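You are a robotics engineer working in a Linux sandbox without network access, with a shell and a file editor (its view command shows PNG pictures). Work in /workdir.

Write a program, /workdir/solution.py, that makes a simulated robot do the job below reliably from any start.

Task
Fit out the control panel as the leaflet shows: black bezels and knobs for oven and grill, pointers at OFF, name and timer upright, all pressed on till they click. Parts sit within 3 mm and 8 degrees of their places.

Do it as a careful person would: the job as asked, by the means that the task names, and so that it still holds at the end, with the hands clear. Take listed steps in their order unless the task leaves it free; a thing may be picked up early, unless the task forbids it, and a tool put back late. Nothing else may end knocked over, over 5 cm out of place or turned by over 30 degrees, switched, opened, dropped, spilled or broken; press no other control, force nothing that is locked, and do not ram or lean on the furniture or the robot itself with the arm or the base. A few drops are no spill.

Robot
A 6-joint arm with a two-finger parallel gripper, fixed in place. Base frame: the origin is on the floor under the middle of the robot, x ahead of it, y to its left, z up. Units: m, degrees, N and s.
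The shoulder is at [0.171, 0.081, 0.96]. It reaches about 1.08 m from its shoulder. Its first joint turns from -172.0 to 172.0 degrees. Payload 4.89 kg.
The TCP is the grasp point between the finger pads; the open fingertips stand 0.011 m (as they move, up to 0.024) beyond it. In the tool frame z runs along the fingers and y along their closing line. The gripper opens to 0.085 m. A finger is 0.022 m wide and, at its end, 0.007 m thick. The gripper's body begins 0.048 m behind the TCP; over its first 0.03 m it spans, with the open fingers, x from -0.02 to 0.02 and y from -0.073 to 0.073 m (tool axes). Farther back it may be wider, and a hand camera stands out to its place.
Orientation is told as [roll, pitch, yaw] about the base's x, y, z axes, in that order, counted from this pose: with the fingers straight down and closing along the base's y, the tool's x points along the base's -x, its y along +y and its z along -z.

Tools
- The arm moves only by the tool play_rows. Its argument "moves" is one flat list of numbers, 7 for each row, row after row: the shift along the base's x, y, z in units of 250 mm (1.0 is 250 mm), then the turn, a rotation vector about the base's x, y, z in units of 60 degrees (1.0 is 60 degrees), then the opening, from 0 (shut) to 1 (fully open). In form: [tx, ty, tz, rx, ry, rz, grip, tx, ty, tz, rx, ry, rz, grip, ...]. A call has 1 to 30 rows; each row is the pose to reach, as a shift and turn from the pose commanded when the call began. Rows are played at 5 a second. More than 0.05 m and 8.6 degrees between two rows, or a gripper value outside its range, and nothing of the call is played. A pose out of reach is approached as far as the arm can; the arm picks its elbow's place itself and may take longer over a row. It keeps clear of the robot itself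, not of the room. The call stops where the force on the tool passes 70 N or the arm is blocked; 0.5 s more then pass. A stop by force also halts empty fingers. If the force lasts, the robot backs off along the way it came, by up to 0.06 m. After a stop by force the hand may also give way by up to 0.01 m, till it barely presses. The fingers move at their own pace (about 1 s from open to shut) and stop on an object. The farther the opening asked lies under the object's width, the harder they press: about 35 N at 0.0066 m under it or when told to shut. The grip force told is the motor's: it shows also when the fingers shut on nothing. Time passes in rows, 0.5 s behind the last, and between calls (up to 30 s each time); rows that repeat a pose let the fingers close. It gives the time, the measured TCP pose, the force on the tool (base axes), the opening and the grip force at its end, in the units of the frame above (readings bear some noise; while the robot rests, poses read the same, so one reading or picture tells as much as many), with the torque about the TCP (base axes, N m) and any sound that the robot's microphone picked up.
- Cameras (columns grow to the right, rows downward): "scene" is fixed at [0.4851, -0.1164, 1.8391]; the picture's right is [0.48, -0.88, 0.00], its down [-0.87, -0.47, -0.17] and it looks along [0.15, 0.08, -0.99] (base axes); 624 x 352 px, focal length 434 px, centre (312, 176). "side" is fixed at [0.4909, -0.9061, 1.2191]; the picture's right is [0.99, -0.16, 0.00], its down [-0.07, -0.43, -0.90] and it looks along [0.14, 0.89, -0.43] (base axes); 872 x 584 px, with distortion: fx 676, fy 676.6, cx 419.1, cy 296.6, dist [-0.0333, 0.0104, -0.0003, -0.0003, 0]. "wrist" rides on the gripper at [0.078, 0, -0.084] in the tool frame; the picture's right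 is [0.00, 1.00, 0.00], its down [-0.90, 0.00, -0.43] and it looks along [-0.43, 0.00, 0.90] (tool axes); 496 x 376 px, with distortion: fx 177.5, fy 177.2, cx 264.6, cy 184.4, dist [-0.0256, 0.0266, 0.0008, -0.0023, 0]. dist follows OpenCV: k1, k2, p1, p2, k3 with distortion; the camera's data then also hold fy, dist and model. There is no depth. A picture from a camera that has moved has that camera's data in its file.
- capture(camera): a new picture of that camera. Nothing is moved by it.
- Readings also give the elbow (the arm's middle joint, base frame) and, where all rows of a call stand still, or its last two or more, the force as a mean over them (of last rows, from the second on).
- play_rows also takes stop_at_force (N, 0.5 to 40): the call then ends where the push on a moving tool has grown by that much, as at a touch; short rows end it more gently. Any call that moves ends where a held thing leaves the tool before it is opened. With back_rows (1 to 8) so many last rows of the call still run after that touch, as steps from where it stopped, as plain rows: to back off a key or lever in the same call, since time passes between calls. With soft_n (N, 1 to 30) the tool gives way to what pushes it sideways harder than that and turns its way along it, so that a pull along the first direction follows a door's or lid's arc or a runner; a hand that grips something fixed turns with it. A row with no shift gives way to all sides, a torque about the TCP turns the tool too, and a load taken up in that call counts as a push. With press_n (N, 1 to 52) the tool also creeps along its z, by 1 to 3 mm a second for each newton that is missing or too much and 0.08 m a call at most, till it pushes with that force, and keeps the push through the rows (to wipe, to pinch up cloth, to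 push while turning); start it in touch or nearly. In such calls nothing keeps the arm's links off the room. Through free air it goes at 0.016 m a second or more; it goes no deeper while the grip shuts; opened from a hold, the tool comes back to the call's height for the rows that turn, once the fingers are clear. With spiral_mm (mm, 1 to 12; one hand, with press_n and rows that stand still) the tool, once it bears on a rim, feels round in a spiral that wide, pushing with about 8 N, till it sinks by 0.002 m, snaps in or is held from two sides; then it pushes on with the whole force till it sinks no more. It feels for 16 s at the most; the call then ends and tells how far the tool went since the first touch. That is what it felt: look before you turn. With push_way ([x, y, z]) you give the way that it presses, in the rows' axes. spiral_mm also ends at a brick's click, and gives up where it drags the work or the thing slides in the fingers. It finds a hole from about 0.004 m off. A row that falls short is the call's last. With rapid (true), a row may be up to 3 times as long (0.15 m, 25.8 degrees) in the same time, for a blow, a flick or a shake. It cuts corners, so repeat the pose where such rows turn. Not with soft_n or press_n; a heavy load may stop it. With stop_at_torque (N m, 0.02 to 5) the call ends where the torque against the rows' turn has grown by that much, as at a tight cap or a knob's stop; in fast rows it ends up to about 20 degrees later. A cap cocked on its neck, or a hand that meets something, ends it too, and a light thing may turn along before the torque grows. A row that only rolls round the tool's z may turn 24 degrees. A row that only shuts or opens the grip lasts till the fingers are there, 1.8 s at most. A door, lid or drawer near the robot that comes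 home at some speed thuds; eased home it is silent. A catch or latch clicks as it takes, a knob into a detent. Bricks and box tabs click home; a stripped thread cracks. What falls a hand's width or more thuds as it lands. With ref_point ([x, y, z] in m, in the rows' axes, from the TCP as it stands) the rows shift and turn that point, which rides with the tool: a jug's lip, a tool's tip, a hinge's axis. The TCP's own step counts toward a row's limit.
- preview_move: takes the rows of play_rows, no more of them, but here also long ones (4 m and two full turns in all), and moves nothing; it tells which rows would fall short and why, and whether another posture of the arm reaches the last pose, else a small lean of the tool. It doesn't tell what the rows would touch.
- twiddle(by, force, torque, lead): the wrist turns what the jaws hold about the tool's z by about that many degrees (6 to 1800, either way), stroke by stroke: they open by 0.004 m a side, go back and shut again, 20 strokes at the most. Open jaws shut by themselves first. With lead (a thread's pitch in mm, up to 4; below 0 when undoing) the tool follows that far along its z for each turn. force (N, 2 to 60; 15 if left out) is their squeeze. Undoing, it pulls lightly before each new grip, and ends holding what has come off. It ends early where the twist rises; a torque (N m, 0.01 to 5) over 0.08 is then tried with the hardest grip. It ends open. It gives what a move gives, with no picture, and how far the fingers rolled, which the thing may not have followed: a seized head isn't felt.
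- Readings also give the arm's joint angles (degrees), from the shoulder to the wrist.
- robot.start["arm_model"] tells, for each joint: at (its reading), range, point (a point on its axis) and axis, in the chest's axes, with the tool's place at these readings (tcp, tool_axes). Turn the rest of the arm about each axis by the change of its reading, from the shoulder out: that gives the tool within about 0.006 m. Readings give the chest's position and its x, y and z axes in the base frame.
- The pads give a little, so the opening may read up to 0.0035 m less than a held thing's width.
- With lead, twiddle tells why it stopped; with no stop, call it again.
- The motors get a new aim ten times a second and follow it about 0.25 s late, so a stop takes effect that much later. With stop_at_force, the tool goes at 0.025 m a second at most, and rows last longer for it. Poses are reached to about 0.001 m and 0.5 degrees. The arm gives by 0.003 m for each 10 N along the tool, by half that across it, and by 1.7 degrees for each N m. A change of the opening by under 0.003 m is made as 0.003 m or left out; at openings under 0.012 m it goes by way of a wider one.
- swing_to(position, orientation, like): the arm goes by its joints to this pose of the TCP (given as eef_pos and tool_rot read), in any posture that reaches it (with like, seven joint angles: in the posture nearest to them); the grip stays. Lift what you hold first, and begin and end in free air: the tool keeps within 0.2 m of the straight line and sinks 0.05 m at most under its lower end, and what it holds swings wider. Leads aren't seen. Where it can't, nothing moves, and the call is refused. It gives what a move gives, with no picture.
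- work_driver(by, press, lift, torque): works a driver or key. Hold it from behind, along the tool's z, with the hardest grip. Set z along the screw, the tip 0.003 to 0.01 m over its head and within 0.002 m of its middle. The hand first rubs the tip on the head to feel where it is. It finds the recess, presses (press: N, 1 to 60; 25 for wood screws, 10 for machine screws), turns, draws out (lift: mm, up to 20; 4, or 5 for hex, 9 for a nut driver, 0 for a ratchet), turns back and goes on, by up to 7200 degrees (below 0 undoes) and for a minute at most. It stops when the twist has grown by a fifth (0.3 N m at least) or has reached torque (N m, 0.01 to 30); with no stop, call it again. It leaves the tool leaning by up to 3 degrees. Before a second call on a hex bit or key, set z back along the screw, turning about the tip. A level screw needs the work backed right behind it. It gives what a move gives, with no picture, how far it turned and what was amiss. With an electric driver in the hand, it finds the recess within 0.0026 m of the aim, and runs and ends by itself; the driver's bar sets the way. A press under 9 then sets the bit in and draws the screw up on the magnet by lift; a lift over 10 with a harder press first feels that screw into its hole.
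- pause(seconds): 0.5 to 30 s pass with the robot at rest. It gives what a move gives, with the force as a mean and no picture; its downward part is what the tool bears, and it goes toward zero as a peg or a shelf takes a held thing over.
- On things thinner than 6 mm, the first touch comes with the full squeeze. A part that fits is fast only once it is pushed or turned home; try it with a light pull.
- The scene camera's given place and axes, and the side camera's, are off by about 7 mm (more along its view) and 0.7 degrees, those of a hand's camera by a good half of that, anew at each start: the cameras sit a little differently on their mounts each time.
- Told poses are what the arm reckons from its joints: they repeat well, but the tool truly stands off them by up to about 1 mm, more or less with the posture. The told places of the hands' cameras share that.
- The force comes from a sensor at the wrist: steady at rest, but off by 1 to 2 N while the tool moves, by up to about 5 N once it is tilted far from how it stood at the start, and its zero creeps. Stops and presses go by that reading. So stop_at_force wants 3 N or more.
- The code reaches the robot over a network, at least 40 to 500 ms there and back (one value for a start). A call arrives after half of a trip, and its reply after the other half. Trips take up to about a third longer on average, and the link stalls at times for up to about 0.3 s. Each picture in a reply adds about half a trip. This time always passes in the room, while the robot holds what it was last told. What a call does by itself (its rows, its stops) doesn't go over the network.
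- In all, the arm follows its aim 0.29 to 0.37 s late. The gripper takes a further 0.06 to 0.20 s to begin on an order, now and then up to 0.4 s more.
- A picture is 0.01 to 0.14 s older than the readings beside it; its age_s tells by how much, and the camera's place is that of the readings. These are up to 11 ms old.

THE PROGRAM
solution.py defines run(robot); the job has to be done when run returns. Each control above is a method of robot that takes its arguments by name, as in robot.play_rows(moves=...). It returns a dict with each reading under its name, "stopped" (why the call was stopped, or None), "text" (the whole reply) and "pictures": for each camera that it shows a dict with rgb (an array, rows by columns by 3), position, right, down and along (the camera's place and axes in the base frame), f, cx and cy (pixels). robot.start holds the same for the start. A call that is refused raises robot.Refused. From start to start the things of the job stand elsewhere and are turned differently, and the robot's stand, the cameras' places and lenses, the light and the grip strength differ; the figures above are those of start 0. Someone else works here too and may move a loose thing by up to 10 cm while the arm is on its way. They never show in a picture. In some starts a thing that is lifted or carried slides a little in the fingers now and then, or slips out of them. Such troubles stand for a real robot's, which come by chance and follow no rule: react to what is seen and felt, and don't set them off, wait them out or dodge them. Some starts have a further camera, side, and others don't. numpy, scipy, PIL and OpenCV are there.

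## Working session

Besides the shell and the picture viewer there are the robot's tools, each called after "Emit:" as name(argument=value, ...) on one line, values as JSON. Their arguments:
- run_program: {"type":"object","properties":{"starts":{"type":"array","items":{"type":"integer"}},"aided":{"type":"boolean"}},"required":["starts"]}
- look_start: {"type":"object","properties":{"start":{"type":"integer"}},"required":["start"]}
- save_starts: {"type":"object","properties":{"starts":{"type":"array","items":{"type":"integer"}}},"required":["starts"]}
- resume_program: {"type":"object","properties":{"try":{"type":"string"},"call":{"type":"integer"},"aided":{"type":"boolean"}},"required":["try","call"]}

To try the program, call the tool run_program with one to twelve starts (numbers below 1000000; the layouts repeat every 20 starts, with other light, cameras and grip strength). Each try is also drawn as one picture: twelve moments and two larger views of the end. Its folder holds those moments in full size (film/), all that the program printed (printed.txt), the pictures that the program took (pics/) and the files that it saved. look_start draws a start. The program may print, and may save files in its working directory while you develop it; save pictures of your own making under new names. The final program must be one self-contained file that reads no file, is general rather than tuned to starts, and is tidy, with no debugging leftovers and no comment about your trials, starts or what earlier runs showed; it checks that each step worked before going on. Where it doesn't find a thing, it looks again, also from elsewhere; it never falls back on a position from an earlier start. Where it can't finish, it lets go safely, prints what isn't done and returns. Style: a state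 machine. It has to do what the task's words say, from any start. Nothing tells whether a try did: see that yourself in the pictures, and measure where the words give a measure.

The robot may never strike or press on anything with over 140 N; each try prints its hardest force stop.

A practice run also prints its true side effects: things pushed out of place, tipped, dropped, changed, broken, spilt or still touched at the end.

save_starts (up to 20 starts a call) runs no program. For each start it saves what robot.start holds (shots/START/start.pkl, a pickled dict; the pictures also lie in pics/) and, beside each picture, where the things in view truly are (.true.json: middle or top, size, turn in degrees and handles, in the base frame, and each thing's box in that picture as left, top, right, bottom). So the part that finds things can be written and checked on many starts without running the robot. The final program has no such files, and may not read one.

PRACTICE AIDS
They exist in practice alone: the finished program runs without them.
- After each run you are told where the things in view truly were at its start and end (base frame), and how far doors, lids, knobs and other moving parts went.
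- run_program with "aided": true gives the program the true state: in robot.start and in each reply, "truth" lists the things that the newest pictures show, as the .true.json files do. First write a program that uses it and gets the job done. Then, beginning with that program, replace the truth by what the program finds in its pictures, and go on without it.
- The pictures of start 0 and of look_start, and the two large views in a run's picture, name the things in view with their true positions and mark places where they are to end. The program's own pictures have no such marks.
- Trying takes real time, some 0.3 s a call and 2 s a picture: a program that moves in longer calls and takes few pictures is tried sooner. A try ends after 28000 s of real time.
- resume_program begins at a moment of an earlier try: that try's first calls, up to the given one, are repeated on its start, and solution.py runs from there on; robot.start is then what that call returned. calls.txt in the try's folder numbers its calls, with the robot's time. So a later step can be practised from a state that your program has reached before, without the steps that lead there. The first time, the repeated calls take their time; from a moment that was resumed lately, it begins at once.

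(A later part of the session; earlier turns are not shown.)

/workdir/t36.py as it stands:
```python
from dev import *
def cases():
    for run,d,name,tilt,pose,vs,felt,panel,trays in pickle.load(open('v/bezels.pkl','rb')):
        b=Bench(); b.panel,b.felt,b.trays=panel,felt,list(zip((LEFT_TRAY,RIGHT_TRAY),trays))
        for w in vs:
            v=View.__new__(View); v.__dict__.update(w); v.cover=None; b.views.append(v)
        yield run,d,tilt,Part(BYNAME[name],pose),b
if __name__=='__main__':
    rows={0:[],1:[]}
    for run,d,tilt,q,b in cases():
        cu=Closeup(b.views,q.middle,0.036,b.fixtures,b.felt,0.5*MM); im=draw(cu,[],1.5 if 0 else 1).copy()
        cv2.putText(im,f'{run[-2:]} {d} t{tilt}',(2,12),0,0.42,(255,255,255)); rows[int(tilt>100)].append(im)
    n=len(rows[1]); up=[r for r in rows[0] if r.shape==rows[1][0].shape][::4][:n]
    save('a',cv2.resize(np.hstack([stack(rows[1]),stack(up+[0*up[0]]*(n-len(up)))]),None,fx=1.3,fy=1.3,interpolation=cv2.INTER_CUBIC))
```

```bash
cd /workdir; cat src/80_job.py
```

```text
# ---------------------------------------------------------------- the state machine

LOOKOUTS = [(0.60, -0.05, 1.05), (0.62, 0.22, 1.05), (0.62, -0.30, 1.05)]
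# Rows of camera places in the panel's frame: first x, last x, pictures, y, height over the floor, yaw of the hand.
SURVEY_ROWS = [(-0.31, 0.21, 5, -0.03, 0.94, 0), (0.45, -0.48, 10, -0.27, 0.94, 0),
               (-0.40, 0.53, 10, -0.14, 0.94, 180), (0.31, -0.21, 5, -0.01, 0.98, 180)]
INSPECTION_ROW = (-0.34, 0.34, 9, -0.06, 0.96, 0)
TRIES_A_ROUND, ROUNDS, MOST_SURVEYS = 16, 2, 7
HOVER, LIFT_CLEAR, HEADROOM, OVER_LOOSE_PARTS = 0.03, 0.024, 0.012, TRAY_TOP + 0.03
CARRYING_LANE = -0.16  # y in the panel's frame: over the back of the trays
GIVE_PER_NEWTON = 0.5 * MM
ENTERED = 7.5 * MM  # a part no higher than this over its seat has found its way in
NO_LOAD = np.zeros((0, 3))


class State(Enum):
    (FIND_PANEL, SURVEY, CHOOSE, PLAN_PART, SEARCH, LOOK, GRASP, LIFT, CARRY, GIVE_BACK, SET_DOWN, INSERT, PRESS,
     INSPECT, LEAVE, DONE) = range(16)


class Job:
    """Each state is a method that does one step, checks it and returns the next state."""

    def __init__(self, robot):
        self.robot, self.arm, self.bench = robot, Arm(robot), Bench()
        self.state, self.surveys, self.panel_in_doubt = State.FIND_PANEL, 0, False
        self.seat = self.part = self.plan = self.terrain = self.lost_at = None

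    def run(self):
        while self.state is not State.DONE:
            dev_state(self)  # DEV
            try:
                self.state = getattr(self, self.state.name.lower())()
            except self.robot.Refused as refusal:
                print("The robot refused a move:", refusal)
                self.state = State.DONE if self.state is State.LEAVE else State.LEAVE

    # ------------------------------------------------------------ moves and pictures

    def picture(self, keep=True):
        reply = self.robot.capture(camera="wrist")
        view = View(reply["pictures"]["wrist"], self.arm.tool, self.arm.opening, self.bench.mount)
        view.truth = reply.get("truth")  # DEV
        if keep:
            self.bench.views.append(view)
        return view

    def shortfall(self, poses, load):
        """How much higher each pose has to be for the hand and its load to pass safely."""
        openings = (self.arm.opening, self.arm.opening if len(load) else self.arm.grip)
        narrow, wide = sorted(round(opening, 3) for opening in openings)
        poses, points = np.array(poses), np.vstack([*hand_probes(wide, narrow)[1:], load])
        room = self.terrain.room(poses, points, [3])[0]
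        return HEADROOM - np.minimum(room, apply(poses, points)[..., 2].min(1) - OVER_LOOSE_PARTS)

    def travel(self, goal, load=NO_LOAD):
        """Go to a pose, or as low over it as is safe, and no higher on the way than it takes; False if stopped."""
        start, goal = self.arm.tool, shifted(goal, max(0, self.shortfall([goal], load)[0]) * UP)
        path = np.array([start] + straight_path(start, goal, 0.01))
        short = self.shortfall(path, load)
        height = (path[:, 2, 3] + short)[short > 0].max(initial=0)
        over_start, over_goal = (shifted(pose, max(0, height - pose[2, 3]) * UP) for pose in (start, goal))
        return self.arm.move(over_start, over_goal, goal)

    def picture_from(self, camera, yaw):
        """Take a picture with the camera at, or safely over, this place."""
        tool = leaning_pose(camera, CAMERA_IN_TOOL, yaw)
        if tool is not None:
            self.travel(tool)
            self.picture()

    def picture_row(self, row, offset=(0, 0)):
        first_x, last_x, count, y, height, yaw = row
        self.arm.grip = FULL_OPENING
        for x in np.linspace(first_x, last_x, count):
            place = apply(self.bench.panel, (x + offset[0], y + offset[1], height - PANEL_TOP))
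            self.picture_from(place, yaw + yaw_of(self.bench.panel))

    def let_go(self, opening):
        self.arm.move_fingers(opening)
        self.arm.move(shifted(self.arm.tool, HOVER * backing(self.arm.tool)))

    def put_down_here(self):
        self.arm.feel_to(shifted(self.arm.tool, (TABLE_TOP - self.arm.tool[2, 3]) * UP), 4)
        self.let_go(min(self.arm.opening + 0.012, FULL_OPENING))

    def hover(self):
        """Open the fingers for the planned grasp and bring them over it."""
        self.arm.grip = self.plan.start.opening
        return self.travel(shifted(self.plan.tool, (HOVER + 0.01) * backing(self.plan.tool)))

    # ------------------------------------------------------------ helpers for decisions

    @property
    def gripping(self):
        return self.arm.grip == 0 and self.arm.opening > 3 * MM

    @property
    def held_as_planned(self):
        pinch = self.plan.pinch
        return self.gripping and (pinch.rough or -5 * MM < self.arm.opening - pinch.width * MM < 3 * MM)

    def planned(self, part, aside=False):
        """Plan the next move of a part: toward the seat in hand, or only out of the way."""
        seat = self.seat if part.kind is self.seat.kind else self.bench.seat_for(part.kind)
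        direct = not aside and seat is self.seat and part.legible and part.failures % 2 == 0
        self.part, self.plan = part, plan_move(self.bench.terrain(part), part, self.bench.seat_pose(seat), direct)
        return self.plan is not None

    def lose(self, place):
        """The part isn't where it should be: look for it round a place."""
        self.lost_at = place
        return State.SEARCH

    def lose_from_hand(self):
        """The part has left the fingers.  Over its seat it may have dropped into that, where it hardly shows."""
        place = self.arm.tool[:3, 3]
        self.seat.in_doubt = self.plan.goal.seated and np.linalg.norm((place - self.plan.goal.pose[:3, 3])[:2]) < 0.04
        return self.lose(place)

    # ------------------------------------------------------------ states: finding things

    def find_panel(self):
        views = [View(self.robot.start["pictures"]["scene"])]
        for lookout in LOOKOUTS:
            self.arm.move(pose_of(lookout, TOOL_DOWN))
            views.append(self.picture(keep=False))
            self.bench.panel = find_panel(views)
            if self.bench.panel is not None:
                return State.SURVEY
        return State.LEAVE

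    def survey(self):
        """Picture the panel and both trays, from other places each time."""
        bench, first = self.bench, len(self.bench.views)
        if self.surveys == MOST_SURVEYS:
            return State.CHOOSE if bench.trays else State.LEAVE
        self.terrain = bench.terrain()
        for row in SURVEY_ROWS:
            self.picture_row(row, [(0, 0), (0.05, 0.03), (-0.05, -0.03)][self.surveys % 3])
        self.surveys += 1
        return State.CHOOSE if bench.take_stock(first) else State.SURVEY

    def choose(self):
        """Take the next seat in the leaflet's order; one that has had its tries waits for the next round."""
        bench = self.bench
        self.terrain = bench.terrain()
        open_seats = [seat for seat in bench.seats if bench.ready(seat) and seat.tries < ROUNDS * TRIES_A_ROUND]
        self.seat = min(open_seats, key=lambda seat: seat.tries // TRIES_A_ROUND, default=None)
        step = self.seat.step if self.seat else math.inf
        if self.panel_in_doubt or any(seat.filled and not seat.inspected and seat.step < step for seat in bench.seats):
            return State.INSPECT
        if self.seat is None:
            return State.LEAVE
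        self.seat.tries += 1
        if self.seat.in_doubt and bench.nothing_astray(self.seat):
            self.terrain = bench.terrain()
            return State.PRESS
        self.seat.in_doubt = False
        return State.PLAN_PART

    def plan_part(self):
        """Plan a move for a part that fits the seat, or for one that is in that part's way."""
        bench = self.bench
        parts = sorted((part for part in bench.loose if part.kind is self.seat.kind),
                       key=lambda part: (part.failures, round(-part.middle[2], 2), -part.edges))
        if not parts:
            self.seat.tries += TRIES_A_ROUND // 4
            return State.SURVEY
        distances = {other: np.linalg.norm(other.middle - parts[0].middle) - other.kind.radius
                     for other in bench.loose if other not in parts and other.kind in bench.wanted}
        neighbours = sorted((other for other in distances if distances[other] < 0.06), key=distances.get)
        if any(self.planned(part) for part in parts + neighbours):
            return State.LOOK
        self.seat.tries += TRIES_A_ROUND // 8
        bench.loose.remove(parts[0])
        return self.lose(parts[0].middle)

    def search(self):
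        """Picture the surroundings of the place where a part went missing."""
        first, self.terrain, self.arm.grip = len(self.bench.views), self.bench.terrain(), FULL_OPENING
        for x, y in ((0.02, -0.09), (0.02, 0.0), (0.02, 0.09), (-0.12, 0.09), (-0.12, 0.0), (-0.12, -0.09)):
            self.picture_from(np.array([*(self.lost_at[:2] + (x, y)), 0.95]), 0)
        self.bench.review(first, self.lost_at, 0.15)
        return State.CHOOSE

    def look(self):
        """Picture the part from near by, last from just over it, and plan the grasp on that."""
        bench, kind, spot, first = self.bench, self.part.kind, self.part.middle, len(self.bench.views)
        aside = unit(self.plan.tool[:3, 1] * (1, 1, 0))
        self.arm.grip = self.plan.start.opening
        for side in (-1, 1):
            self.picture_from(spot + 0.07 * side * aside + 0.13 * UP, math.degrees(math.atan2(-aside[0], aside[1])))
        self.hover()
        self.picture()
        bench.review(first, spot, 0.08)
        near = [part for part in bench.loose if part.kind is kind and np.linalg.norm(part.middle - spot) < 0.02]
        part = bench.examine(near[0]) if near else None
        if not part or part.kind is not kind:
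            return self.lose(spot)
        dev_part(self, part)  # DEV
        self.terrain = bench.terrain()
        return State.GRASP if self.planned(part) else State.CHOOSE

    # ------------------------------------------------------------ states: moving a part

    def grasp(self):
        arm, plan = self.arm, self.plan
        if self.hover():
            arm.feel_to(plan.tool, 7)
        if gap(arm.tool, plan.tool)[0] < 2.5 * MM:
            if plan.reach_in:
                arm.feel_to(shifted(plan.tool, plan.reach_in * self.bench.panel[:3, 1]), 7, 1.5 * MM)
            arm.move_fingers(0)
            if plan.reach_in:
                arm.feel_to(plan.tool, 15)
            if self.held_as_planned:
                closing = arm.tool[:3, 1]
                centred = shifted(arm.tool, closing * (closing @ (plan.tool - arm.tool)[:3, 3]))
                plan.grasp = inverse(plan.start.pose) @ centred
                return State.LIFT
        return self.leave_it()

    def leave_it(self):
        """Let go of a part that can't be taken this way, and remember that."""
        self.part.failures += 1
        self.bench.mishaps.append(self.plan.tool)
        self.let_go(self.plan.start.opening)
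        return State.CHOOSE

    def lift(self):
        """Draw the part out from under the panel's edge and raise it.  One that is fast in its seat stays there."""
        arm, bench, part = self.arm, self.bench, self.part
        local = apply(inverse(bench.panel) @ self.plan.start.pose, part.kind.corners)
        under = (local[:, 1] + PANEL_SIZE[1] / 2).max() + 2 * MM
        if under > 0 and local[:, 2].max() < -8 * MM and np.abs(local[:, 0]).min() < PANEL_SIZE[0] / 2:
            arm.feel_to(shifted(arm.tool, MM * UP - under * bench.panel[:3, 1]), 15)
        if not arm.feel_to(shifted(arm.tool, LIFT_CLEAR * UP), 12) and self.gripping:
            if part.kind is self.seat.kind and differ(part.kind, part.pose, bench.seat_pose(self.seat)) < 3 * MM:
                self.seat.filled = True
                bench.loose.remove(part)
            return self.leave_it()
        bench.loose.remove(part)
        self.terrain = bench.terrain()
        return State.CARRY

    def carry(self):
        """Bring the part away from the table's front edge, and then over its goal."""
        arm, plan, panel = self.arm, self.plan, self.bench.panel
        load = apply(inverse(plan.grasp), self.part.kind.edge_points[0])
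        inward = CARRYING_LANE - apply(inverse(panel), arm.tool[:3, 3])[1]
        stops = [shifted(arm.tool, inward * panel[:3, 1]), shifted(plan.goal.pose @ plan.grasp, 0.015 * UP)]
        stops = stops if inward > 0.02 and reachable(stops[0]) else stops[1:]
        arrived = all(self.gripping and self.travel(stop, load) for stop in stops)
        if not self.gripping:
            return self.lose_from_hand()
        if plan.goal.seated:
            return State.INSERT if arrived and self.held_as_planned else State.GIVE_BACK
        if arrived:
            return State.SET_DOWN
        self.put_down_here()
        return self.lose(arm.tool[:3, 3])

    def give_back(self):
        """Head for a rest with a part that doesn't go into its seat as it is held."""
        self.panel_in_doubt = True
        self.bench.mishaps.append(self.plan.goal.pose @ self.plan.grasp)
        self.arm.feel_to(shifted(self.arm.tool, LIFT_CLEAR * UP), 25)
        self.plan.goal = plan_rest(self.terrain, self.part.kind, self.plan, self.arm.tool[:3, 3]) or self.plan.start
        return State.CARRY

    def set_down(self):
        plan = self.plan
        self.arm.feel_to(shifted(plan.goal.pose @ plan.grasp, -2 * MM * UP), 4, 3 * MM)
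        self.let_go(plan.goal.opening)
        self.bench.loose.append(Part(self.part.kind, plan.goal.pose, first_view=len(self.bench.views)))
        return State.CHOOSE

    def insert(self):
        """Lower the part into its seat, feeling round for it if it lands on the rim."""
        arm, plan, seat = self.arm, self.plan, self.seat
        goal, clicks = plan.goal.pose @ plan.grasp, arm.clicks
        home = goal[2, 3] - plan.goal.pose[2, 3] + self.bench.seat_pose(seat)[2, 3]
        all_the_way = max(goal[2, 3], home + 2 * MM * seat.kind.clicks) + 2 * MM
        arm.feel_to(goal, 5, 2.5 * MM)
        for spiral, low_enough in ((4, all_the_way), (7, home + ENTERED)):
            if arm.tool[2, 3] > low_enough and self.gripping and arm.clicks == clicks:
                arm.push_down(10, spiral_mm=spiral)
        dev_note("inserted", (arm.tool[:3, 3] - goal[:3, 3]) / MM)  # DEV
        seat.clicked = arm.clicks > clicks
        if not self.gripping:
            return self.lose_from_hand()
        if arm.tool[2, 3] > home + ENTERED and not seat.clicked:
            return State.GIVE_BACK
        self.let_go(plan.goal.opening)
        return State.PRESS

    def press(self):
        """Feel that the part is in its seat, and press it home with the fingertips; take out one that won't go."""
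        arm, bench, seat, clicks = self.arm, self.bench, self.seat, self.arm.clicks
        pose, force = bench.seat_pose(seat), 0
        home, arm.grip = plan_press(self.terrain, seat.kind, pose)
        arrived = self.travel(shifted(home, (0.04 if seat.in_doubt else 0.014) * UP))
        felt = arrived and not arm.feel_to(shifted(home, -4 * MM * UP), 4, 2.5 * MM)
        entered = felt and arm.tool[2, 3] < home[2, 3] + ENTERED
        while entered and not seat.filled and force < 45:
            force = max(30, force + 15)
            arm.push_down(force)
            seat.clicked |= arm.clicks > clicks
            dev_note("pressed", force, (arm.tool[:3, 3] - home[:3, 3]) / MM, arm.clicks - clicks)  # DEV
            seat.filled = (seat.clicked or not seat.kind.clicks) and abs(arm.tool[2, 3] - home[2, 3]) < 2.5 * MM
        standing = Part(seat.kind, shifted(pose, max(0, arm.tool[2, 3] - home[2, 3]) * UP), first_view=len(bench.views))
        arm.move(shifted(arm.tool, (HOVER + GIVE_PER_NEWTON * force) * UP))
        looked, seat.in_doubt = seat.in_doubt, False
        if seat.filled:
            return State.CHOOSE
        seat.inspected, self.panel_in_doubt = False, True
        if (entered or felt and looked) and self.planned(standing, aside=True):
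            bench.loose.append(standing)
            self.terrain = bench.terrain()
            return State.GRASP
        seat.in_doubt = felt
        return self.lose(pose[:3, 3])

    # ------------------------------------------------------------ states: checking and ending

    def inspect(self):
        """See where the panel stands now, and that the parts fitted since the last inspection sit in their places."""
        bench, first, self.panel_in_doubt = self.bench, len(self.bench.views), False
        self.picture_row(INSPECTION_ROW)
        bench.follow_panel(bench.views[first:])
        for seat in bench.seats:
            if seat.filled and not seat.inspected and not bench.inspect(seat, bench.views[first:]):
                return self.lose(bench.seat_pose(seat)[:3, 3])
        return State.CHOOSE

    def leave(self):
        """Put down whatever is in the hand and take the hand clear of the table."""
        if self.gripping:
            self.put_down_here()
        if self.terrain:
            self.travel(pose_of(LOOKOUTS[0], TOOL_DOWN))
        return State.DONE


def run(robot):
    job = Job(robot)
    job.run()
    for seat in job.bench.seats:
        if not seat.filled:
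            print("Not done:", seat)
```

```bash
cd /workdir; cat src/70_bench.py src/60_grasps.py
```

```text
# ---------------------------------------------------------------- what is known of the table

@dataclass(eq=False)
class Seat:
    """The place of a part in the panel's frame (mm), the leaflet's step that fills it, and how far that has got."""

    step: int
    kind: Kind
    place: tuple
    tries: int = 0
    clicked: bool = False
    filled: bool = False
    inspected: bool = False
    in_doubt: bool = False

    def __str__(self):
        return f"{self.kind.name} at {self.place[0]:.0f} mm along the panel"


def leaflet_order():
    """The seats in the order of the leaflet's steps; oven and grill are the two on the right."""
    dials = [((x, SPINDLE_ROW / MM), x > 100) for x in SPINDLES[::-1] / MM]
    return [Seat(2, BUTTON, (*BUTTON_HOLE, 0)), Seat(2, TIMER, (*TIMER_POCKET, -12)), Seat(2, RED_LAMP, (260, 50, 0)),
            Seat(2, ORANGE_LAMP, (190, 50, 0)), Seat(2, NAME, (-120, 50, 0)),
            *[Seat(3, BLACK_BEZEL if black else BRASS_BEZEL, (*spindle, 0)) for spindle, black in dials],
            Seat(3, FRAME, (*TIMER_POCKET, 0)),
            *[Seat(4, BLACK_KNOB if black else BRASS_KNOB, (*spindle, 9)) for spindle, black in dials]]


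class Bench:
    """The pictures taken so far, and the fixtures and parts found in them."""

    def __init__(self):
        self.seats, self.loose, self.views, self.trays, self.mishaps = leaflet_order(), [], [], [], []
        self.mount, self.panel, self.felt = np.eye(4), None, None

    def seat_pose(self, seat):
        return self.panel @ pose_of(np.array(seat.place) * MM)

    def seat_for(self, kind):
        return next(seat for seat in self.seats if seat.kind is kind and not seat.filled)

    def ready(self, seat):
        """Whether a seat is empty and what goes under its part is in place."""
        under = [other for other in self.seats if other.place[:2] == seat.place[:2] and other.step < seat.step]
        return not seat.filled and all(other.filled for other in under)

    @property
    def fixtures(self):
        """The table, the panel with what is fitted to it, the leaflet and the trays, as (shape, pose)."""
        front = min([pose[0, 3] for _, pose in self.trays], default=self.panel[0, 3] - 0.2) - 0.115
        return [(TABLE, pose_of((front, self.panel[1, 3], TABLE_TOP))), (PANEL, self.panel), (LEAFLET, self.panel),
                *self.trays, *[(seat.kind, self.seat_pose(seat)) for seat in self.seats if seat.filled]]

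    def others(self, part):
        return [other for other in self.loose if other is not part]

    def things(self, without=None):
        return self.fixtures + shapes_of(self.others(without))

    def terrain(self, without=None):
        return Terrain(self.panel, self.things(without), self.mishaps)

    @property
    def wanted(self):
        return [kind for kind in KINDS if any(seat.kind is kind and not seat.filled for seat in self.seats)]

    def take_stock(self, first):
        """Calibrate the camera and find the panel, the trays and the parts in the views from `first` on."""
        if not self.trays:
            views = self.views[first:]
            panel, sightings = fit_panel(views, self.panel, PRINT_SEARCHES, self.mount)
            trays = find_trays(views, panel) if sightings >= 20 else []
            if len(trays) < 2:
                return False
            self.panel, self.trays, self.felt = panel, trays, felt_colour(views, trays)
        self.loose = []
        self.add_finds(first, self.panel @ pose_of((0.02, -0.13, TABLE_TOP - PANEL_TOP)), 0.58, 0.22)
        return True

    def add_finds(self, first, centre, half_x, half_y):
        grid = plane_grid(centre, half_x, half_y, 2 * MM)
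        found = find_parts(self.views[first:], grid, self.wanted, self.fixtures, self.loose, self.felt)
        self.loose += [replace(part, first_view=first) for part in found]

    def refit(self, part, views, **options):
        """The part as these views show it near its known pose; None if too few of them see that place."""
        views = best_views(views, part.middle, self.fixtures)
        if len(views) < 2:
            return None
        closeup = Closeup(views, part.middle, part.kind.radius + 0.012, self.things(part), self.felt)
        return fitted(closeup, part.kind, [part.pose], **options)

    def still_there(self, part, views):
        again = self.refit(part, views)
        if again: dev_note("still", part.kind.name, again.colour, again.edges, differ(part.kind, again.pose, part.pose) / MM)  # DEV
        return again is None or again.convincing and differ(part.kind, again.pose, part.pose) < 5 * MM

    def review(self, first, spot, reach):
        """Bring the parts round a spot up to date with the views from `first` on."""
        self.loose = [part for part in self.loose
                      if np.linalg.norm((part.middle - spot)[:2]) > reach or self.still_there(part, self.views[first:])]
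        self.add_finds(first, pose_of((*spot[:2], TABLE_TOP)), reach, reach)

    def examine(self, part):
        """The part as all views of it show it, in place of what was known; None if they show none."""
        seen = identify(self.views[part.first_view:], part.middle, self.wanted, self.fixtures, self.others(part),
                        self.felt, guess=part)
        self.loose.remove(part)
        if seen:
            self.loose.append(replace(seen, first_view=part.first_view, failures=part.failures))
        return seen and self.loose[-1]

    def follow_panel(self, views):
        """Take up the panel's new pose if these views show that it has been shifted."""
        rough = find_panel(views)
        panel, sightings = fit_panel(views, self.panel if rough is None else rough, PRINT_SEARCHES)
        dev_note("panel", sightings, gap(panel, self.panel)[0] / MM, gap(panel, self.panel)[1])  # DEV
        if sightings >= 15 and np.greater(gap(panel, self.panel), (1.5 * MM, 0.3)).any():
            self.panel = panel

    def nothing_astray(self, seat):
        """Whether no loose part lies near a seat, save its own right in it, which then counts as loose no more."""
        pose = self.seat_pose(seat)
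        near = [part for part in self.loose if np.linalg.norm(part.middle - pose[:3, 3]) < 0.05]
        if any(part.kind is not seat.kind or differ(part.kind, part.pose, pose) > 3 * MM for part in near):
            return False
        self.loose = [part for part in self.loose if part not in near]
        return True

    def inspect(self, seat, views):
        """Whether these views show a seat's part within 3 mm and 8 degrees of its place; if not, it is in doubt."""
        seat.filled, seat.inspected, pose = False, True, self.seat_pose(seat)
        seen = self.refit(Part(seat.kind, pose), views, freedom=np.eye(6)[[0, 1, 5] if seat.kind.twins else [0, 1]])
        if seen: dev_note("inspected", seat, seen.colour, seen.edges, gap(seen.pose, pose)[0] / MM, gap(seen.pose, pose)[1])  # DEV
        seat.filled = bool(seen and seen.edges > 0.25 and np.less(gap(seen.pose, pose), (3 * MM, 8)).all())
        seat.in_doubt = not seat.filled
        return seat.filled


# ---------------------------------------------------------------- room for the hand

# Behind the fingers, in the tool frame: the camera, the plug opposite it and the gripper's body.
HAND_BACK = [np.array([(x, y, z) for x, z in ((87, -80), (99, -103), (74, -113), (62, -92)) for y in (-16, 16)]) * MM,
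             block(22, 30, -115, -80, x=-41), lathed((38, -80), (45, -170), sides=8)]
WRIST_BALL = 0.065 * np.array([(0, 0, -1), (0.8, 0, -0.6), (-0.8, 0, -0.6), (0, 0.8, -0.6), (0, -0.8, -0.6)])
STEEPEST_LEAN = 60


def along_edges(solids, spacing):
    """Points along the edges of convex pieces."""
    points = np.vstack([np.linspace(start, end, math.ceil(np.linalg.norm(end - start) / spacing) + 1)
                        for solid in solids for start, end, *_ in Solid(solid).edges])
    return np.unique(points.round(5), axis=0)


@cache
def hand_probes(opening, width):
    """Points on the hand: the pads' corners shut to `width`; the fingers, open and shut; everything behind them."""
    solids, pads = hand_solids(opening), along_edges(hand_solids(width)[:2], 4 * MM)
    tips, fingers = pads[pads[:, 2] > pads[:, 2].max() - MM], along_edges(solids[:4], 4 * MM)
    corners = tips[(np.abs(tips[:, 0]) > PAD_HALF_WIDTH - MM) & (np.abs(tips[:, 1]) < width / 2 + MM)]
    return corners, np.vstack([tips, fingers[fingers[:, 2] > -0.012]]), along_edges(solids[4:] + HAND_BACK, 0.025)


class Terrain:
    """The heights of everything on the table, grown sideways by each of MARGINS, and the tool poses that failed."""

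    MARGINS = (1, 2, 4, 7)

    def __init__(self, panel, things, mishaps=()):
        grid = np.float32(plane_grid(panel @ pose_of((0, -0.08, 0)), 0.66, 0.34, MM))
        heights = ground_heights([thing for thing in things if thing[0] is not TABLE], grid)
        self.panel, self.mishaps, self.size = panel, mishaps, heights.shape
        self.to_cells = np.diag([1 / MM, 1 / MM, 1, 1]) @ inverse(flat_pose(*grid[0, 0, :2], 0, yaw_of(panel)))
        self.levels = [cv2.dilate(heights, cv2.getStructuringElement(cv2.MORPH_ELLIPSE, (2 * r + 1,) * 2)).ravel()
                       for r in self.MARGINS]
        self.surface = np.dstack([grid[::3, ::3, :2], heights[::3, ::3]]).astype(float)

    def room(self, poses, points, levels):
        """For each level and pose: by how much the lowest of these points, riding with the pose, clears it."""
        rows, columns = self.size
        found = [np.zeros((len(levels), 0))]
        for first in range(0, len(poses), 2000):
            matrices = np.float32(self.to_cells @ poses[first:first + 2000])
            x, y, z = np.moveaxis(matrices[:, :3, :3] @ np.float32(points.T) + matrices[:, :3, 3:], 1, 0)
            cells = np.clip(y + 0.5, 0, rows - 1).astype(np.int32) * columns + np.clip(x + 0.5, 0, columns - 1).astype(np.int32)
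            found.append([(z - self.levels[level].take(cells)).min(1) for level in levels])
        return np.hstack(found)

    def free_spots(self, near, radius, count):
        """Middles of open, level patches on the trays or the table, well away from its front edge."""
        x, y, _ = np.moveaxis(apply(inverse(self.panel), self.surface), -1, 0)
        on_felt = np.abs(self.surface[..., 2] - TRAY_TOP) < 0.5 * MM
        on_table = (self.surface[..., 2] < TABLE_TOP + 0.5 * MM) & (np.abs(x) < 0.53) & (np.abs(y + 0.12) < 0.15)
        room = sum(cv2.distanceTransform(np.uint8(mask), cv2.DIST_L2, 5) for mask in (on_felt, on_table)) * 3 * MM
        far = np.linalg.norm((self.surface - SHOULDER)[..., :2], axis=-1) - 0.75
        merit = np.minimum(room, radius + 0.03) + 0.015 * on_felt - 0.04 * np.linalg.norm(self.surface - near, axis=-1)
        merit = np.where(room > radius + 6 * MM, merit - 0.2 * np.maximum(far, 0), -np.inf)
        spots = []
        while len(spots) < count and merit.max() > -np.inf:
            spots.append(self.surface[np.unravel_index(merit.argmax(), merit.shape)])
            merit[np.linalg.norm(self.surface - spots[-1], axis=-1) < 0.1] = -np.inf
        return spots


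def backing(tools):
    """The steepest direction in which the open hand leaves what is between its pads."""
    closing = tools[..., :3, 1]
    return unit(UP - closing * closing[..., 2:])


def hand_costs(terrain, tools, width, openings):
    """What it costs to have the hand at each pose round a thing this wide (inf if it can't be there),
    for each of some openings."""
    costs = np.full((len(openings), len(tools)), np.inf)
    live = np.flatnonzero(-tools[:, 2, 2] > math.cos(math.radians(STEEPEST_LEAN)))
    live = live[terrain.room(tools[live], hand_probes(width, width)[0], [0])[0] > 0.5 * MM]
    live = live[reachable(tools[live], 20) & reachable(shifted(tools[live], 0.05 * UP), 14)]
    live = live[terrain.room(pose_of(posture(tools[live])[2].reshape(-1, 3)), WRIST_BALL, [3]).reshape(-1, 3).min(1) > 0.01]
    for costs_here, opening in zip(costs, openings):
        _, fingers, back = hand_probes(opening, width)
        room = terrain.room(tools[live], fingers, range(4))
        some, room = live[room[0] > 0.5 * MM], room[:, room[0] > 0.5 * MM]
        here = tools[some]
        behind = terrain.room(here, back, [3])[0]
        slanted = np.abs(here[:, 2, 1]) > 0.1
        on_the_way = terrain.room(shifted(here[slanted], 0.02 * backing(here[slanted])), fingers, [1])[0]
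        behind[slanted] = np.where(on_the_way > MM, behind[slanted], 0)
        cost = (0.5 * MM > room[1:]).T @ (0.9, 0.4, 0.1) + 0.2 * (room[0] < 1.2 * MM) + 0.5 * (behind < 0.012)
        cost += (np.arccos(np.minimum(-here[:, 2, 2], 1)) / 0.9) ** 2 + 3 * here[:, 2, 1] ** 2
        cost += 0.04 * np.abs(posture(here)[0][:, 3])
        for mishap in terrain.mishaps:
            alike = (here[:, :3, 2] @ mishap[:3, 2] > 0.98) & (np.abs(here[:, :3, 1] @ mishap[:3, 1]) > 0.95)
            cost += 0.6 * alike * (np.linalg.norm((here - mishap)[:, :3, 3], axis=1) < 0.02)
        costs_here[some] = np.where(behind > 4 * MM, cost, np.inf)
    return costs


# ---------------------------------------------------------------- grasps and plans

GOOD_ENOUGH, REGRASP_COST = 4.5, 1.0


@lru_cache(90)
def grasps_for(kind, pinch):
    """Tool poses in the part's frame that take it by a pinch, and how poor a hold each of them gives."""
    low, high, width = np.array(pinch.low) * MM, np.array(pinch.high) * MM, pinch.width * MM
    counts = np.minimum(np.round((high - low) / (0.5 * MM)), 24).astype(int) + 1
    patch = np.stack(np.meshgrid(*map(np.linspace, low, high, counts)), -1).reshape(-1, 3)
    centre, reach = (low + high) / 2, max(10.5 * MM, np.linalg.norm(high - low) / 4)
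    x, z = (a.reshape(-1, 1) for a in np.meshgrid(np.linspace(-reach, reach, 7), np.arange(-7, 15, 1.25) * MM))
    poses, costs = [], []
    for side in (1, -1):
        for angle in np.arange(0, 360, 15 if pinch.rough else 7.5):
            rotation = turn(pinch.axis, angle) @ frame_along(side * pinch.axis)[:, [1, 2, 0]]
            touch, skin = (patch - centre) @ rotation, (kind.edge_points[0] - centre) @ rotation
            bite = np.minimum(PAD_HALF_WIDTH - np.abs(touch[:, 0] - x), z - touch[:, 2])
            held = bite > 0.7 * MM
            count = np.maximum(held.sum(1, keepdims=True), 1)
            middle = held @ touch / count
            spread = np.sqrt(12 * np.maximum(held @ touch ** 2 / count - middle ** 2, 0).sum(1))
            lever = np.linalg.norm((middle - (kind.middle - centre) @ rotation)[:, ::2], axis=1)
            wider = np.abs(skin[:, 1]) > width / 2 + (0.02 if pinch.rough else 1.2 * MM)
            in_the_way = np.where(wider, (np.abs(skin[:, 0] - x) < 0.012) & (skin[:, 2] < z + MM),
                                  (np.abs(skin[:, 0] - x) < 0.022) & (skin[:, 2] < z - 0.036))
            good = (spread > 2.5 * MM) & (bite.max(1) > 2.5 * MM) & ~in_the_way.any(1)
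            offsets = np.column_stack([x, 0 * x, z - fingertip(width)])[good]
            poses.append(pose_of(centre + offsets @ rotation.T, rotation))
            costs.append(3 * MM / spread[good] + 4 * MM / bite.max(1)[good] + 40 * lever[good] + pinch.handicap)
    return np.concatenate(poses), np.concatenate(costs)


def all_grasps(kind, pinches):
    """The grasps by several pinches: their (pinch, number), their tool poses and their holds."""
    labels = [(pinch, number) for pinch in pinches for number in range(len(grasps_for(kind, pinch)[1]))]
    return labels, *(np.concatenate(column) for column in zip(*(grasps_for(kind, pinch) for pinch in pinches)))


def variants(kind, pose):
    """The poses in which a part is as good as in this one."""
    if kind.twins:
        return np.array([pose @ twin for twin in kind.twins if twin[2, 2] > 0 and (twin[0, 0] > 0 or not kind.lettering)])
    return spun_level(pose) @ np.array([flat_pose(0, 0, 0, spin) for spin in range(0, 360, 15)])


@dataclass
class Stop:
    """Where the part is at one end of a move, and how wide the fingers open there."""

    pose: np.ndarray
    opening: float
    seated: bool = False


class Station:
    """A place where a part may be taken or left, and for each grasp by some pinches the cheapest way to be there."""

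    SLACKS, SLACK_COSTS = np.array([12, 8, 5]) * MM, np.array([0, 0.15, 0.5])

    def __init__(self, terrain, kind, pinches, poses, extra_costs=0.0, seated=False):
        self.poses, self.seated = poses, seated
        costs, choices, openings = [], [], []
        for pinch in pinches:
            grasps, width = grasps_for(kind, pinch)[0], pinch.width * MM
            options = np.minimum(width + self.SLACKS, FULL_OPENING)
            steep = -poses[:, 2, :3] @ grasps[:, :3, 2].T > math.cos(math.radians(STEEPEST_LEAN))
            which, grasp = np.nonzero(steep & (not (seated and pinch.rough)))
            cost = np.full((len(options), len(poses), len(grasps)), np.inf, np.float32)
            cost[:, which, grasp] = hand_costs(terrain, poses[which] @ grasps[grasp], width, options)
            cost = (cost + self.SLACK_COSTS[:, None, None] + np.reshape(extra_costs, (-1, 1))).reshape(-1, len(grasps))
            option, choice = np.divmod(cost.argmin(0), len(poses))
            costs.append(cost.min(0)), choices.append(choice), openings.append(options[option])
        self.costs, self.choices, self.openings = map(np.concatenate, (costs, choices, openings))

    def stop(self, grasp):
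        return Stop(self.poses[self.choices[grasp]], self.openings[grasp], self.seated)


@dataclass
class Plan:
    """One move of a part, by one of the grasps of a pinch: to its seat, or to a rest from which it gets there."""

    pinch: Pinch
    number: int
    grasp: np.ndarray
    start: Stop
    goal: Stop
    cost: float
    reach_in: float = 0.0  # how far the fingers then go on under the panel's edge to fetch the part

    @property
    def tool(self):
        return self.start.pose @ self.grasp


def rest_stations(terrain, kind, pinches, near, ups=None):
    """Stations in the open, for the part lying squarely on one of its faces or with one of these directions up."""
    stations = []
    for spot in terrain.free_spots(near, kind.radius, 2):
        for up in np.array(ups or [up for up in kind.rests if np.count_nonzero(up) == 1], float):
            rotations = [turn(UP, yaw) @ frame_along(up).T for yaw in range(0, 360, 30)]
            poses = shifted(np.array([kind.resting(rotation)[0] for rotation in rotations]), spot)
            groups = poses[:, None] if kind.twins or up[2] == 0 else [poses]
            stations += [Station(terrain, kind, pinches, group) for group in groups]
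    return stations


def plan_move(terrain, part, seat, direct=True):
    """The first move of the cheapest way to get a part to its seat, or None."""
    kind, pinches = part.kind, part.kind.pinches
    labels, grasps, holds = all_grasps(kind, pinches)
    start = Station(terrain, kind, pinches, variants(kind, part.pose))
    seats, rises = variants(kind, seat), np.array([0, 2, 4, 5.5]) * MM
    stations = [Station(terrain, kind, pinches, np.concatenate([shifted(seats, rise * UP) for rise in rises]),
                        np.repeat(rises / MM * 0.15, len(seats)), seated=True)]
    totals = [stations[0].costs + holds]
    if not direct or (start.costs + totals[0]).min() > GOOD_ENOUGH:
        stations += rest_stations(terrain, kind, pinches, part.middle)
        for _ in range(2):
            onward = np.min(totals, 0)
            totals[1:] = [rest.costs + holds + REGRASP_COST + (rest.costs + onward).min() for rest in stations[1:]]
    totals = np.array(totals) + start.costs
    totals[0] += 0 if direct else np.inf
    goal, grasp = np.unravel_index(totals.argmin(), totals.shape)
    if np.isinf(totals[goal, grasp]):
        return plan_rescue(terrain, part)
    return Plan(*labels[grasp], grasps[grasp], start.stop(grasp), stations[goal].stop(grasp), totals[goal, grasp])


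def plan_rescue(terrain, part):
    """A move into the open by a rough pinch across the whole part, from whichever side there is room,
    that turns it as far as may be toward the nearest of its rests; or None."""
    kind, inward, pinches = part.kind, terrain.panel[:3, 1], []
    pose = part.pose if kind.twins else spun_level(part.pose)
    rest = max(unit(np.array(kind.rests, float)), key=pose[2, :3].dot)
    for angle in range(0, 180, 5):
        axis = turn(UP, angle)[:, 0] @ pose[:3, :3]
        extent = (kind.corners - kind.middle) @ axis / MM
        centre = kind.middle / MM + axis * (extent.min() + extent.max()) / 2
        pinches.append(Pinch(axis, min(round(np.ptp(extent)), 80), centre - 2, centre + 2, rough=True))
    labels, grasps, holds = all_grasps(kind, pinches)
    leeway = np.maximum(0.02 * (pose @ grasps)[:, :3, 2] @ inward, 0)
    off_upright = np.arccos(np.clip(-grasps[:, :3, 2] @ rest, -1, 1))
    for depth in np.array([0, 2, 4.5]) * MM:
        start = Station(terrain, kind, pinches, shifted(pose, -depth * inward)[None])
        costs = np.where(leeway >= depth, start.costs + holds + 3 * off_upright, np.inf)
        best = costs.argmin()
        if costs[best] < np.inf:
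            plan = Plan(*labels[best], grasps[best], start.stop(best), None, costs[best], depth)
            ups = [turn(plan.pinch.axis, angle) @ pose[2, :3] for angle in range(-105, 106, 15)]
            for up in sorted(ups, key=rest.dot, reverse=True):
                plan.goal = plan_rest(terrain, kind, plan, part.middle, [up])
                if plan.goal:
                    return plan
    return None


def plan_rest(terrain, kind, plan, near, ups=None):
    """Where a part can be put down as the plan holds it, or None."""
    stations = [station for station in rest_stations(terrain, kind, [plan.pinch], near, ups)
                if station.costs[plan.number] < np.inf]
    return min(stations, key=lambda station: station.costs[plan.number]).stop(plan.number) if stations else None


def plan_press(terrain, kind, seat):
    """The tool pose in which the fingertips lie on a part in its seat, and their opening."""
    top, options = apply(seat, kind.corners[:, 2].max() * UP), []
    for lean in sorted(range(-45, 50, 5), key=abs):
        for yaw in range(0, 360, 90):
            opening = kind.press_openings[yaw % 180 == 0] * MM
            rotation = seat[:3, :3] @ turn(UP, yaw) @ TOOL_DOWN @ turn(Y, lean)
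            tip = (-PAD_HALF_WIDTH * np.sign(round(rotation[2, 0], 3)), 0, fingertip(opening))
            tool = pose_of(top - rotation @ tip, rotation)
            cost = hand_costs(terrain, shifted(tool, 2 * MM * UP)[None], opening, [opening])[0, 0]
            options.append((cost, not reachable(tool), tool, opening))
    return min(options, key=lambda option: option[:2])[2:]
```

```bash
cd /workdir; cat t37.py; cat dev.py; cat dev_hooks.py
```

```text
from t36 import *
F=half_turns(4.5)[1]
res=[]
for run,d,tilt,q,b in cases():
    cu=Closeup(b.views,q.middle,0.045,b.fixtures,b.felt)
    up=q.pose if q.pose[2,2]>0 else q.pose@F
    r=[fitted(cu,q.kind,[p]) for p in (up,up@F)]
    s=[settled(cu,x,b.fixtures) for x in r]
    w=[cu.find_edges(q.kind,x.pose,1) for x in s]
    e=[(wt/(1+(o/0.5)**2)).sum()/100 for o,wt,_ in w]
    res.append((tilt,run[-2:],d,q.kind.name,'score %.3f'%(r[1].score/r[0].score),'edges %.3f'%(r[1].edges/r[0].edges),'| settled score %.3f'%(s[1].score/s[0].score),'edges %.3f'%(s[1].edges/s[0].edges),int(s[0].level),int(s[1].level),'fit %.3f'%(e[1]/e[0])))
for r in sorted(res): print(*r)
import glob, pickle, json, sys, time
import numpy as np, cv2
_src=''.join(open(f).read() for f in sorted(glob.glob('/workdir/src/[0-9]*.py')))
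open('/workdir/v/_all.py','w').write(_src)
exec(compile(_src,'/workdir/v/_all.py','exec'))
def truth(s): return json.load(open(f'/workdir/shots/{s%20}/pics/000_scene.true.json'))['things']
def survey(s):
    d=glob.glob(f'/workdir/runs/00[78]_start{20+s}')[0]
    panel,out=pickle.load(open(d+'/out.pkl','rb'))
    mount=np.eye(4)
    views=[View(p,t,o,mount) for tag,p,t,o in out]
    for v,o in zip(views,out): v.tag=o[0]
    return panel,views,mount
def save(name,rgb): cv2.imwrite(f'/workdir/v/{name}.png',np.ascontiguousarray(rgb[...,::-1]))
def calibrated(s):
    panel,views,mount=survey(s)
    p,m=pickle.load(open('/workdir/v/cal.pkl','rb'))[s]
    mount[:]=m
    return p,views,mount
def mosaic(views,panel,z,step=0.0006,u=(-0.52,0.56),v=(-0.36,0.1),power=8):
    c=panel@pose_of(((u[0]+u[1])/2,(v[0]+v[1])/2,z-PANEL_TOP))
    g=plane_grid(c,(u[1]-u[0])/2,(v[1]-v[0])/2,step)
    best=np.zeros(g.shape[:2]); img=np.zeros(g.shape,np.uint8)
    for vw in views:
        col,seen=vw.sample(g)
        w=(-unit(g-vw.camera[:3,3])[...,2])*seen
        m=w>best; img[m]=col[m]; best[m]=w[m]
    return img[::-1]
def draw(cu,items,zoom=3):
    im=cv2.resize(np.clip(cu.colours,0,255).astype(np.uint8),None,fx=zoom,fy=zoom,interpolation=cv2.INTER_CUBIC)
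    for shape,pose in items:
        a=shape.seen_from(pose,cu.eyes); pts=shape.aspects[0][a]@pose[:3,:3].T+pose[:3,3]
        px,_,ok=cu.locate(cu.matrices,pts)
        for p in px[ok]:
            x,y=np.round((p+0.5)*zoom-0.5).astype(int); im[max(y,0):y+1+(zoom>2),max(x,0):x+1+(zoom>2)]=(0,255,255)
    return np.hstack(np.split(im,len(cu.eyes)))
def stack(rows):
    w=max(r.shape[1] for r in rows)
    return np.vstack([np.pad(r,((0,0),(0,w-r.shape[1]),(0,0))) for r in rows])
def fixtures(s,p):
    tr=pickle.load(open('/workdir/v/trays.pkl','rb'))[s]
    return [(TABLE,pose_of((min(tr[0][0,3],tr[1][0,3])-0.115,p[1,3],TABLE_TOP))),(PANEL,p),(LEFT_TRAY,tr[0]),(RIGHT_TRAY,tr[1]),(LEAFLET,p)]
COUNT={k:1 for k in KINDS}; COUNT.update({BLACK_BEZEL:2,BLACK_KNOB:2,BRASS_BEZEL:5,BRASS_KNOB:5})
BYNAME={k.name:k for k in KINDS}
def load_parts(s): return [Part(BYNAME[n],*r) for n,*r in pickle.load(open(f'/workdir/v/parts{s}.pkl','rb'))]
def gallery(items,nv=3,zoom=3,radius=None,cols=3,name='a'):
    cells=[]; cache={}
    for s,q in items:
        if s not in cache:
            p,views,m=calibrated(s); cache={s:(p,views[1:],fixtures(s,p))}
        p,views,fx=cache[s]
        cu=Closeup(best_views(views,q.middle,fx,nv),q.middle,radius or q.kind.radius*1.5,fx,None)
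        im=draw(cu,[(q.kind,q.pose)],zoom).copy(); im=np.pad(im,((0,0),(0,cu.size*zoom*nv-im.shape[1]+4),(0,0)))
        cv2.putText(im,f'{s} {q.kind.name} c{q.colour:.2f} e{q.edges:.2f} t{angle_between(q.pose[:3,2],UP):.0f} z{(q.middle[2]-.74)*1000:.1f} {"L"*q.level}{"?"*(not q.legible)}',(2,12),0,0.42,(255,255,255)); cells.append(im)
    while len(cells)%cols: cells.append(0*cells[0])
    save(name,np.vstack([np.hstack(cells[i:i+cols]) for i in range(0,len(cells),cols)]))
def load_bench(d):
    o=pickle.load(open(d+'/bench.pkl','rb')); b=Bench(); b.panel,b.mount,b.felt=o['panel'],o['mount'],o['felt']
    b.trays=list(zip((LEFT_TRAY,RIGHT_TRAY),o['trays']))
    if 'views' not in o:
        o['views']=[]; f=open(d+'/views.pkl','rb')
        while f.peek(1): o['views'].append(pickle.load(f))
    for w in o['views']:
        v=View.__new__(View); v.__dict__.update(w); v.cover=None; v.mount=b.mount; b.views.append(v)
    return b
def dev_note(*a): pass
def timed_bench(run):
    d='/workdir/runs/'+run; b=load_bench(d); T=[float(l.split()[1]) for l in open(d+'/calls.txt') if 'capture' in l]
    for v,t in zip(b.views,T[len(T)-len(b.views):]): v.t=t
    return b
def between(b,t0,t1): return [v for v in b.views if t0<=v.t<=t1]


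import time, pickle, resource
_T = dict(t=0, n=0, k=0)
def _f(x):
    if isinstance(x, (np.ndarray, list, tuple)): return '(' + ' '.join(_f(v) for v in x) + ')'
    if isinstance(x, (float, np.floating)): return f'{x:.2f}' if abs(x) < 1 else f'{x:.1f}'
    return str(x)
_LOG = []
def dev_note(*a):
    open('log.txt', 'a').write('    ' + ' '.join(_f(x) for x in a) + '\n')
def dev_call(arm, poses, options, reply):
    _T['t'] = reply['time_s']; _T['n'] += 1
    heard = [l for l in reply['text'].splitlines() if l.startswith('heard')]
    dev_note('call', len(poses), {k: v for k, v in options.items() if k != 'push_way'} or '', 'err', (arm.tool[:3, 3] - poses[-1][:3, 3]) / MM, gap(arm.tool, poses[-1])[1], 'F', reply['force'], 'w', arm.opening / MM, str(reply['stopped'] or '')[:150], *heard)
    if 'spiral_mm' in options: dev_note(reply['text'][:400].replace('\n', ' | '))
def dev_state(job):
    s = f"{_T['t']:.0f}s cpu{time.process_time():.0f} {job.state.name} {job.seat or ''}"
    if job.state is State.GRASP:
        pl = job.plan; g = pl.goal.pose @ pl.grasp
        s += f" pinch{job.part.kind.pinches.index(pl.pinch) if pl.pinch in job.part.kind.pinches else 'RESCUE'} cost{pl.cost:.1f} lean{angle_between(pl.tool[:3,2],-UP):.0f}>{angle_between(g[:3,2],-UP):.0f} open{pl.start.opening*1000:.0f} " + (f"rise{(pl.goal.pose[2,3]-job.bench.seat_pose(job.seat)[2,3])*1000:.1f}" if pl.goal.seated else 'REST')
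    if job.state in (State.INSPECT, State.LOOK): s += f" rss{resource.getrusage(0).ru_maxrss//1024}"
    open('log.txt', 'a').write(s + '\n')
    if job.state in (State.SEARCH, State.SURVEY, State.GIVE_BACK, State.LEAVE): print(s.replace(' mm along the panel', ''))
    if job.state is State.CHOOSE and not _T.get('dumped') == job.surveys:
        _T['dumped'] = job.surveys
        for q in job.bench.loose: dev_note('found', q.kind.name, q.middle * 1000, angle_between(q.pose[:3, 2], UP), q.colour, q.edges, q.level, q.legible)
def _draw(cu, items, zoom=3):
    im = cv2.resize(np.clip(cu.colours, 0, 255).astype(np.uint8), None, fx=zoom, fy=zoom, interpolation=cv2.INTER_CUBIC)
    for shape, pose, col in items:
        a = shape.seen_from(pose, cu.eyes); pts = shape.aspects[0][a] @ pose[:3, :3].T + pose[:3, 3]
        px, _, ok = cu.locate(cu.matrices, pts)
        for p in px[ok]:
            x, y = np.round((p + 0.5) * zoom - 0.5).astype(int); im[max(y, 0):y + 2, max(x, 0):x + 2] = col
    return np.hstack(np.split(im, len(cu.eyes)))
def _save(name, im):
    _T['k'] += 1; n = f"d{_T['k']:03d}_{name.replace(' ', '_')}.png"; cv2.imwrite(n, np.ascontiguousarray(im[..., ::-1])); return n
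def _truth(view, q):
    best = None
    for t in (view.truth.get('things', []) if isinstance(view.truth, dict) else view.truth or []):
        d = np.array(t['centre']) - q.middle
        if q.kind.name.split()[0] in t['name'] and q.kind.name.split()[-1] in t['name'] and (best is None or np.linalg.norm(d) < np.linalg.norm(best[0])): best = (d, t)
    if best and np.linalg.norm(best[0]) < 0.03:
        return ['TRUE d', best[0] / MM, 'tool', best[0] @ view.tool[:3, :3] / MM, 'tilt', best[1]['tilt'], 'yaw', best[1]['yaw'], 'exp yaw', yaw_of(q.pose)]
    return []
def dev_part(job, q):
    b = job.bench
    cu = Closeup(best_views(b.views[q.first_view:], q.middle, b.fixtures), q.middle, q.kind.radius + 0.012, b.things(q), b.felt)
    dev_note('part', q.kind.name, q.middle * 1000, 'tilt', angle_between(q.pose[:3, 2], UP), 'yaw', yaw_of(q.pose), q.colour, q.edges, q.level, q.legible, _save('look_' + q.kind.name, _draw(cu, [(q.kind, q.pose, (0, 255, 255))], 2)), *_truth(b.views[-1], q))
class DropJob(Job):
    rng, spoiled = None, set()
    def look(self):
        state = Job.look(self)
        k = self.part.kind
        if state is State.GRASP and k.name.split()[-1] in FLIP and self.seat not in self.spoiled and self.rng.random() < FLIP[k.name.split()[-1]]:
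            flipped = self.part.pose @ pose_of(k.middle) @ pose_of((0, 0, 0), turn(X, 180)) @ pose_of(-k.middle)
            plan = plan_rescue(self.bench.terrain(self.part), Part(k, flipped))
            if plan:
                self.spoiled.add(self.seat); self.plan = plan; dev_note('TEST flip')
        return state
    def carry(self):
        rng, arm = self.rng, self.arm
        if self.gripping and self.seat not in self.spoiled and self.plan.goal.seated and rng.random() < DROP:
            for _ in range(50):
                place = apply(self.bench.panel, (rng.uniform(-0.3, 0.3), rng.uniform(-0.18, -0.02), 0.005))
                rot = turn(turn(UP, rng.uniform(0, 360))[:, 0], rng.uniform(0, 60)) @ turn(UP, rng.uniform(-60, 60)) @ arm.tool[:3, :3]
                goal = pose_of(place, rot)
                if rot[2, 2] < -0.6 and reachable(goal, 25) and reachable(shifted(goal, 0.08 * UP), 22):
                    self.spoiled.add(self.seat)
                    self.travel(goal, apply(inverse(self.plan.grasp), self.part.kind.edge_points[0]))
                    arm.move_fingers(FULL_OPENING); dev_note('TEST drop at', apply(inverse(self.bench.panel), arm.tool[:3, 3]) / MM)
                    return self.lose_from_hand()
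        return Job.carry(self)
FLIP, DROP = dict(bezel=0.3), 0.55
def run(robot):
    job = Job(robot)
    if robot.start.get('truth'):
        job = DropJob(robot); job.rng = np.random.default_rng(int(robot.start['pictures']['wrist']['rgb'].sum()))
    try:
        job.run()
    finally:
        b = job.bench
        pickle.dump(dict(panel=b.panel, mount=b.mount, trays=[p for _, p in b.trays], felt=b.felt), open('bench.pkl', 'wb'))
        with open('views.pkl', 'wb') as f:
            for w in b.views: pickle.dump({k: v for k, v in w.__dict__.items() if k != 'cover'}, f)
    print('undone', [str(s) for s in b.seats if not s.filled], 'tries', [s.tries for s in b.seats], 'rss', resource.getrusage(0).ru_maxrss // 1024)
```

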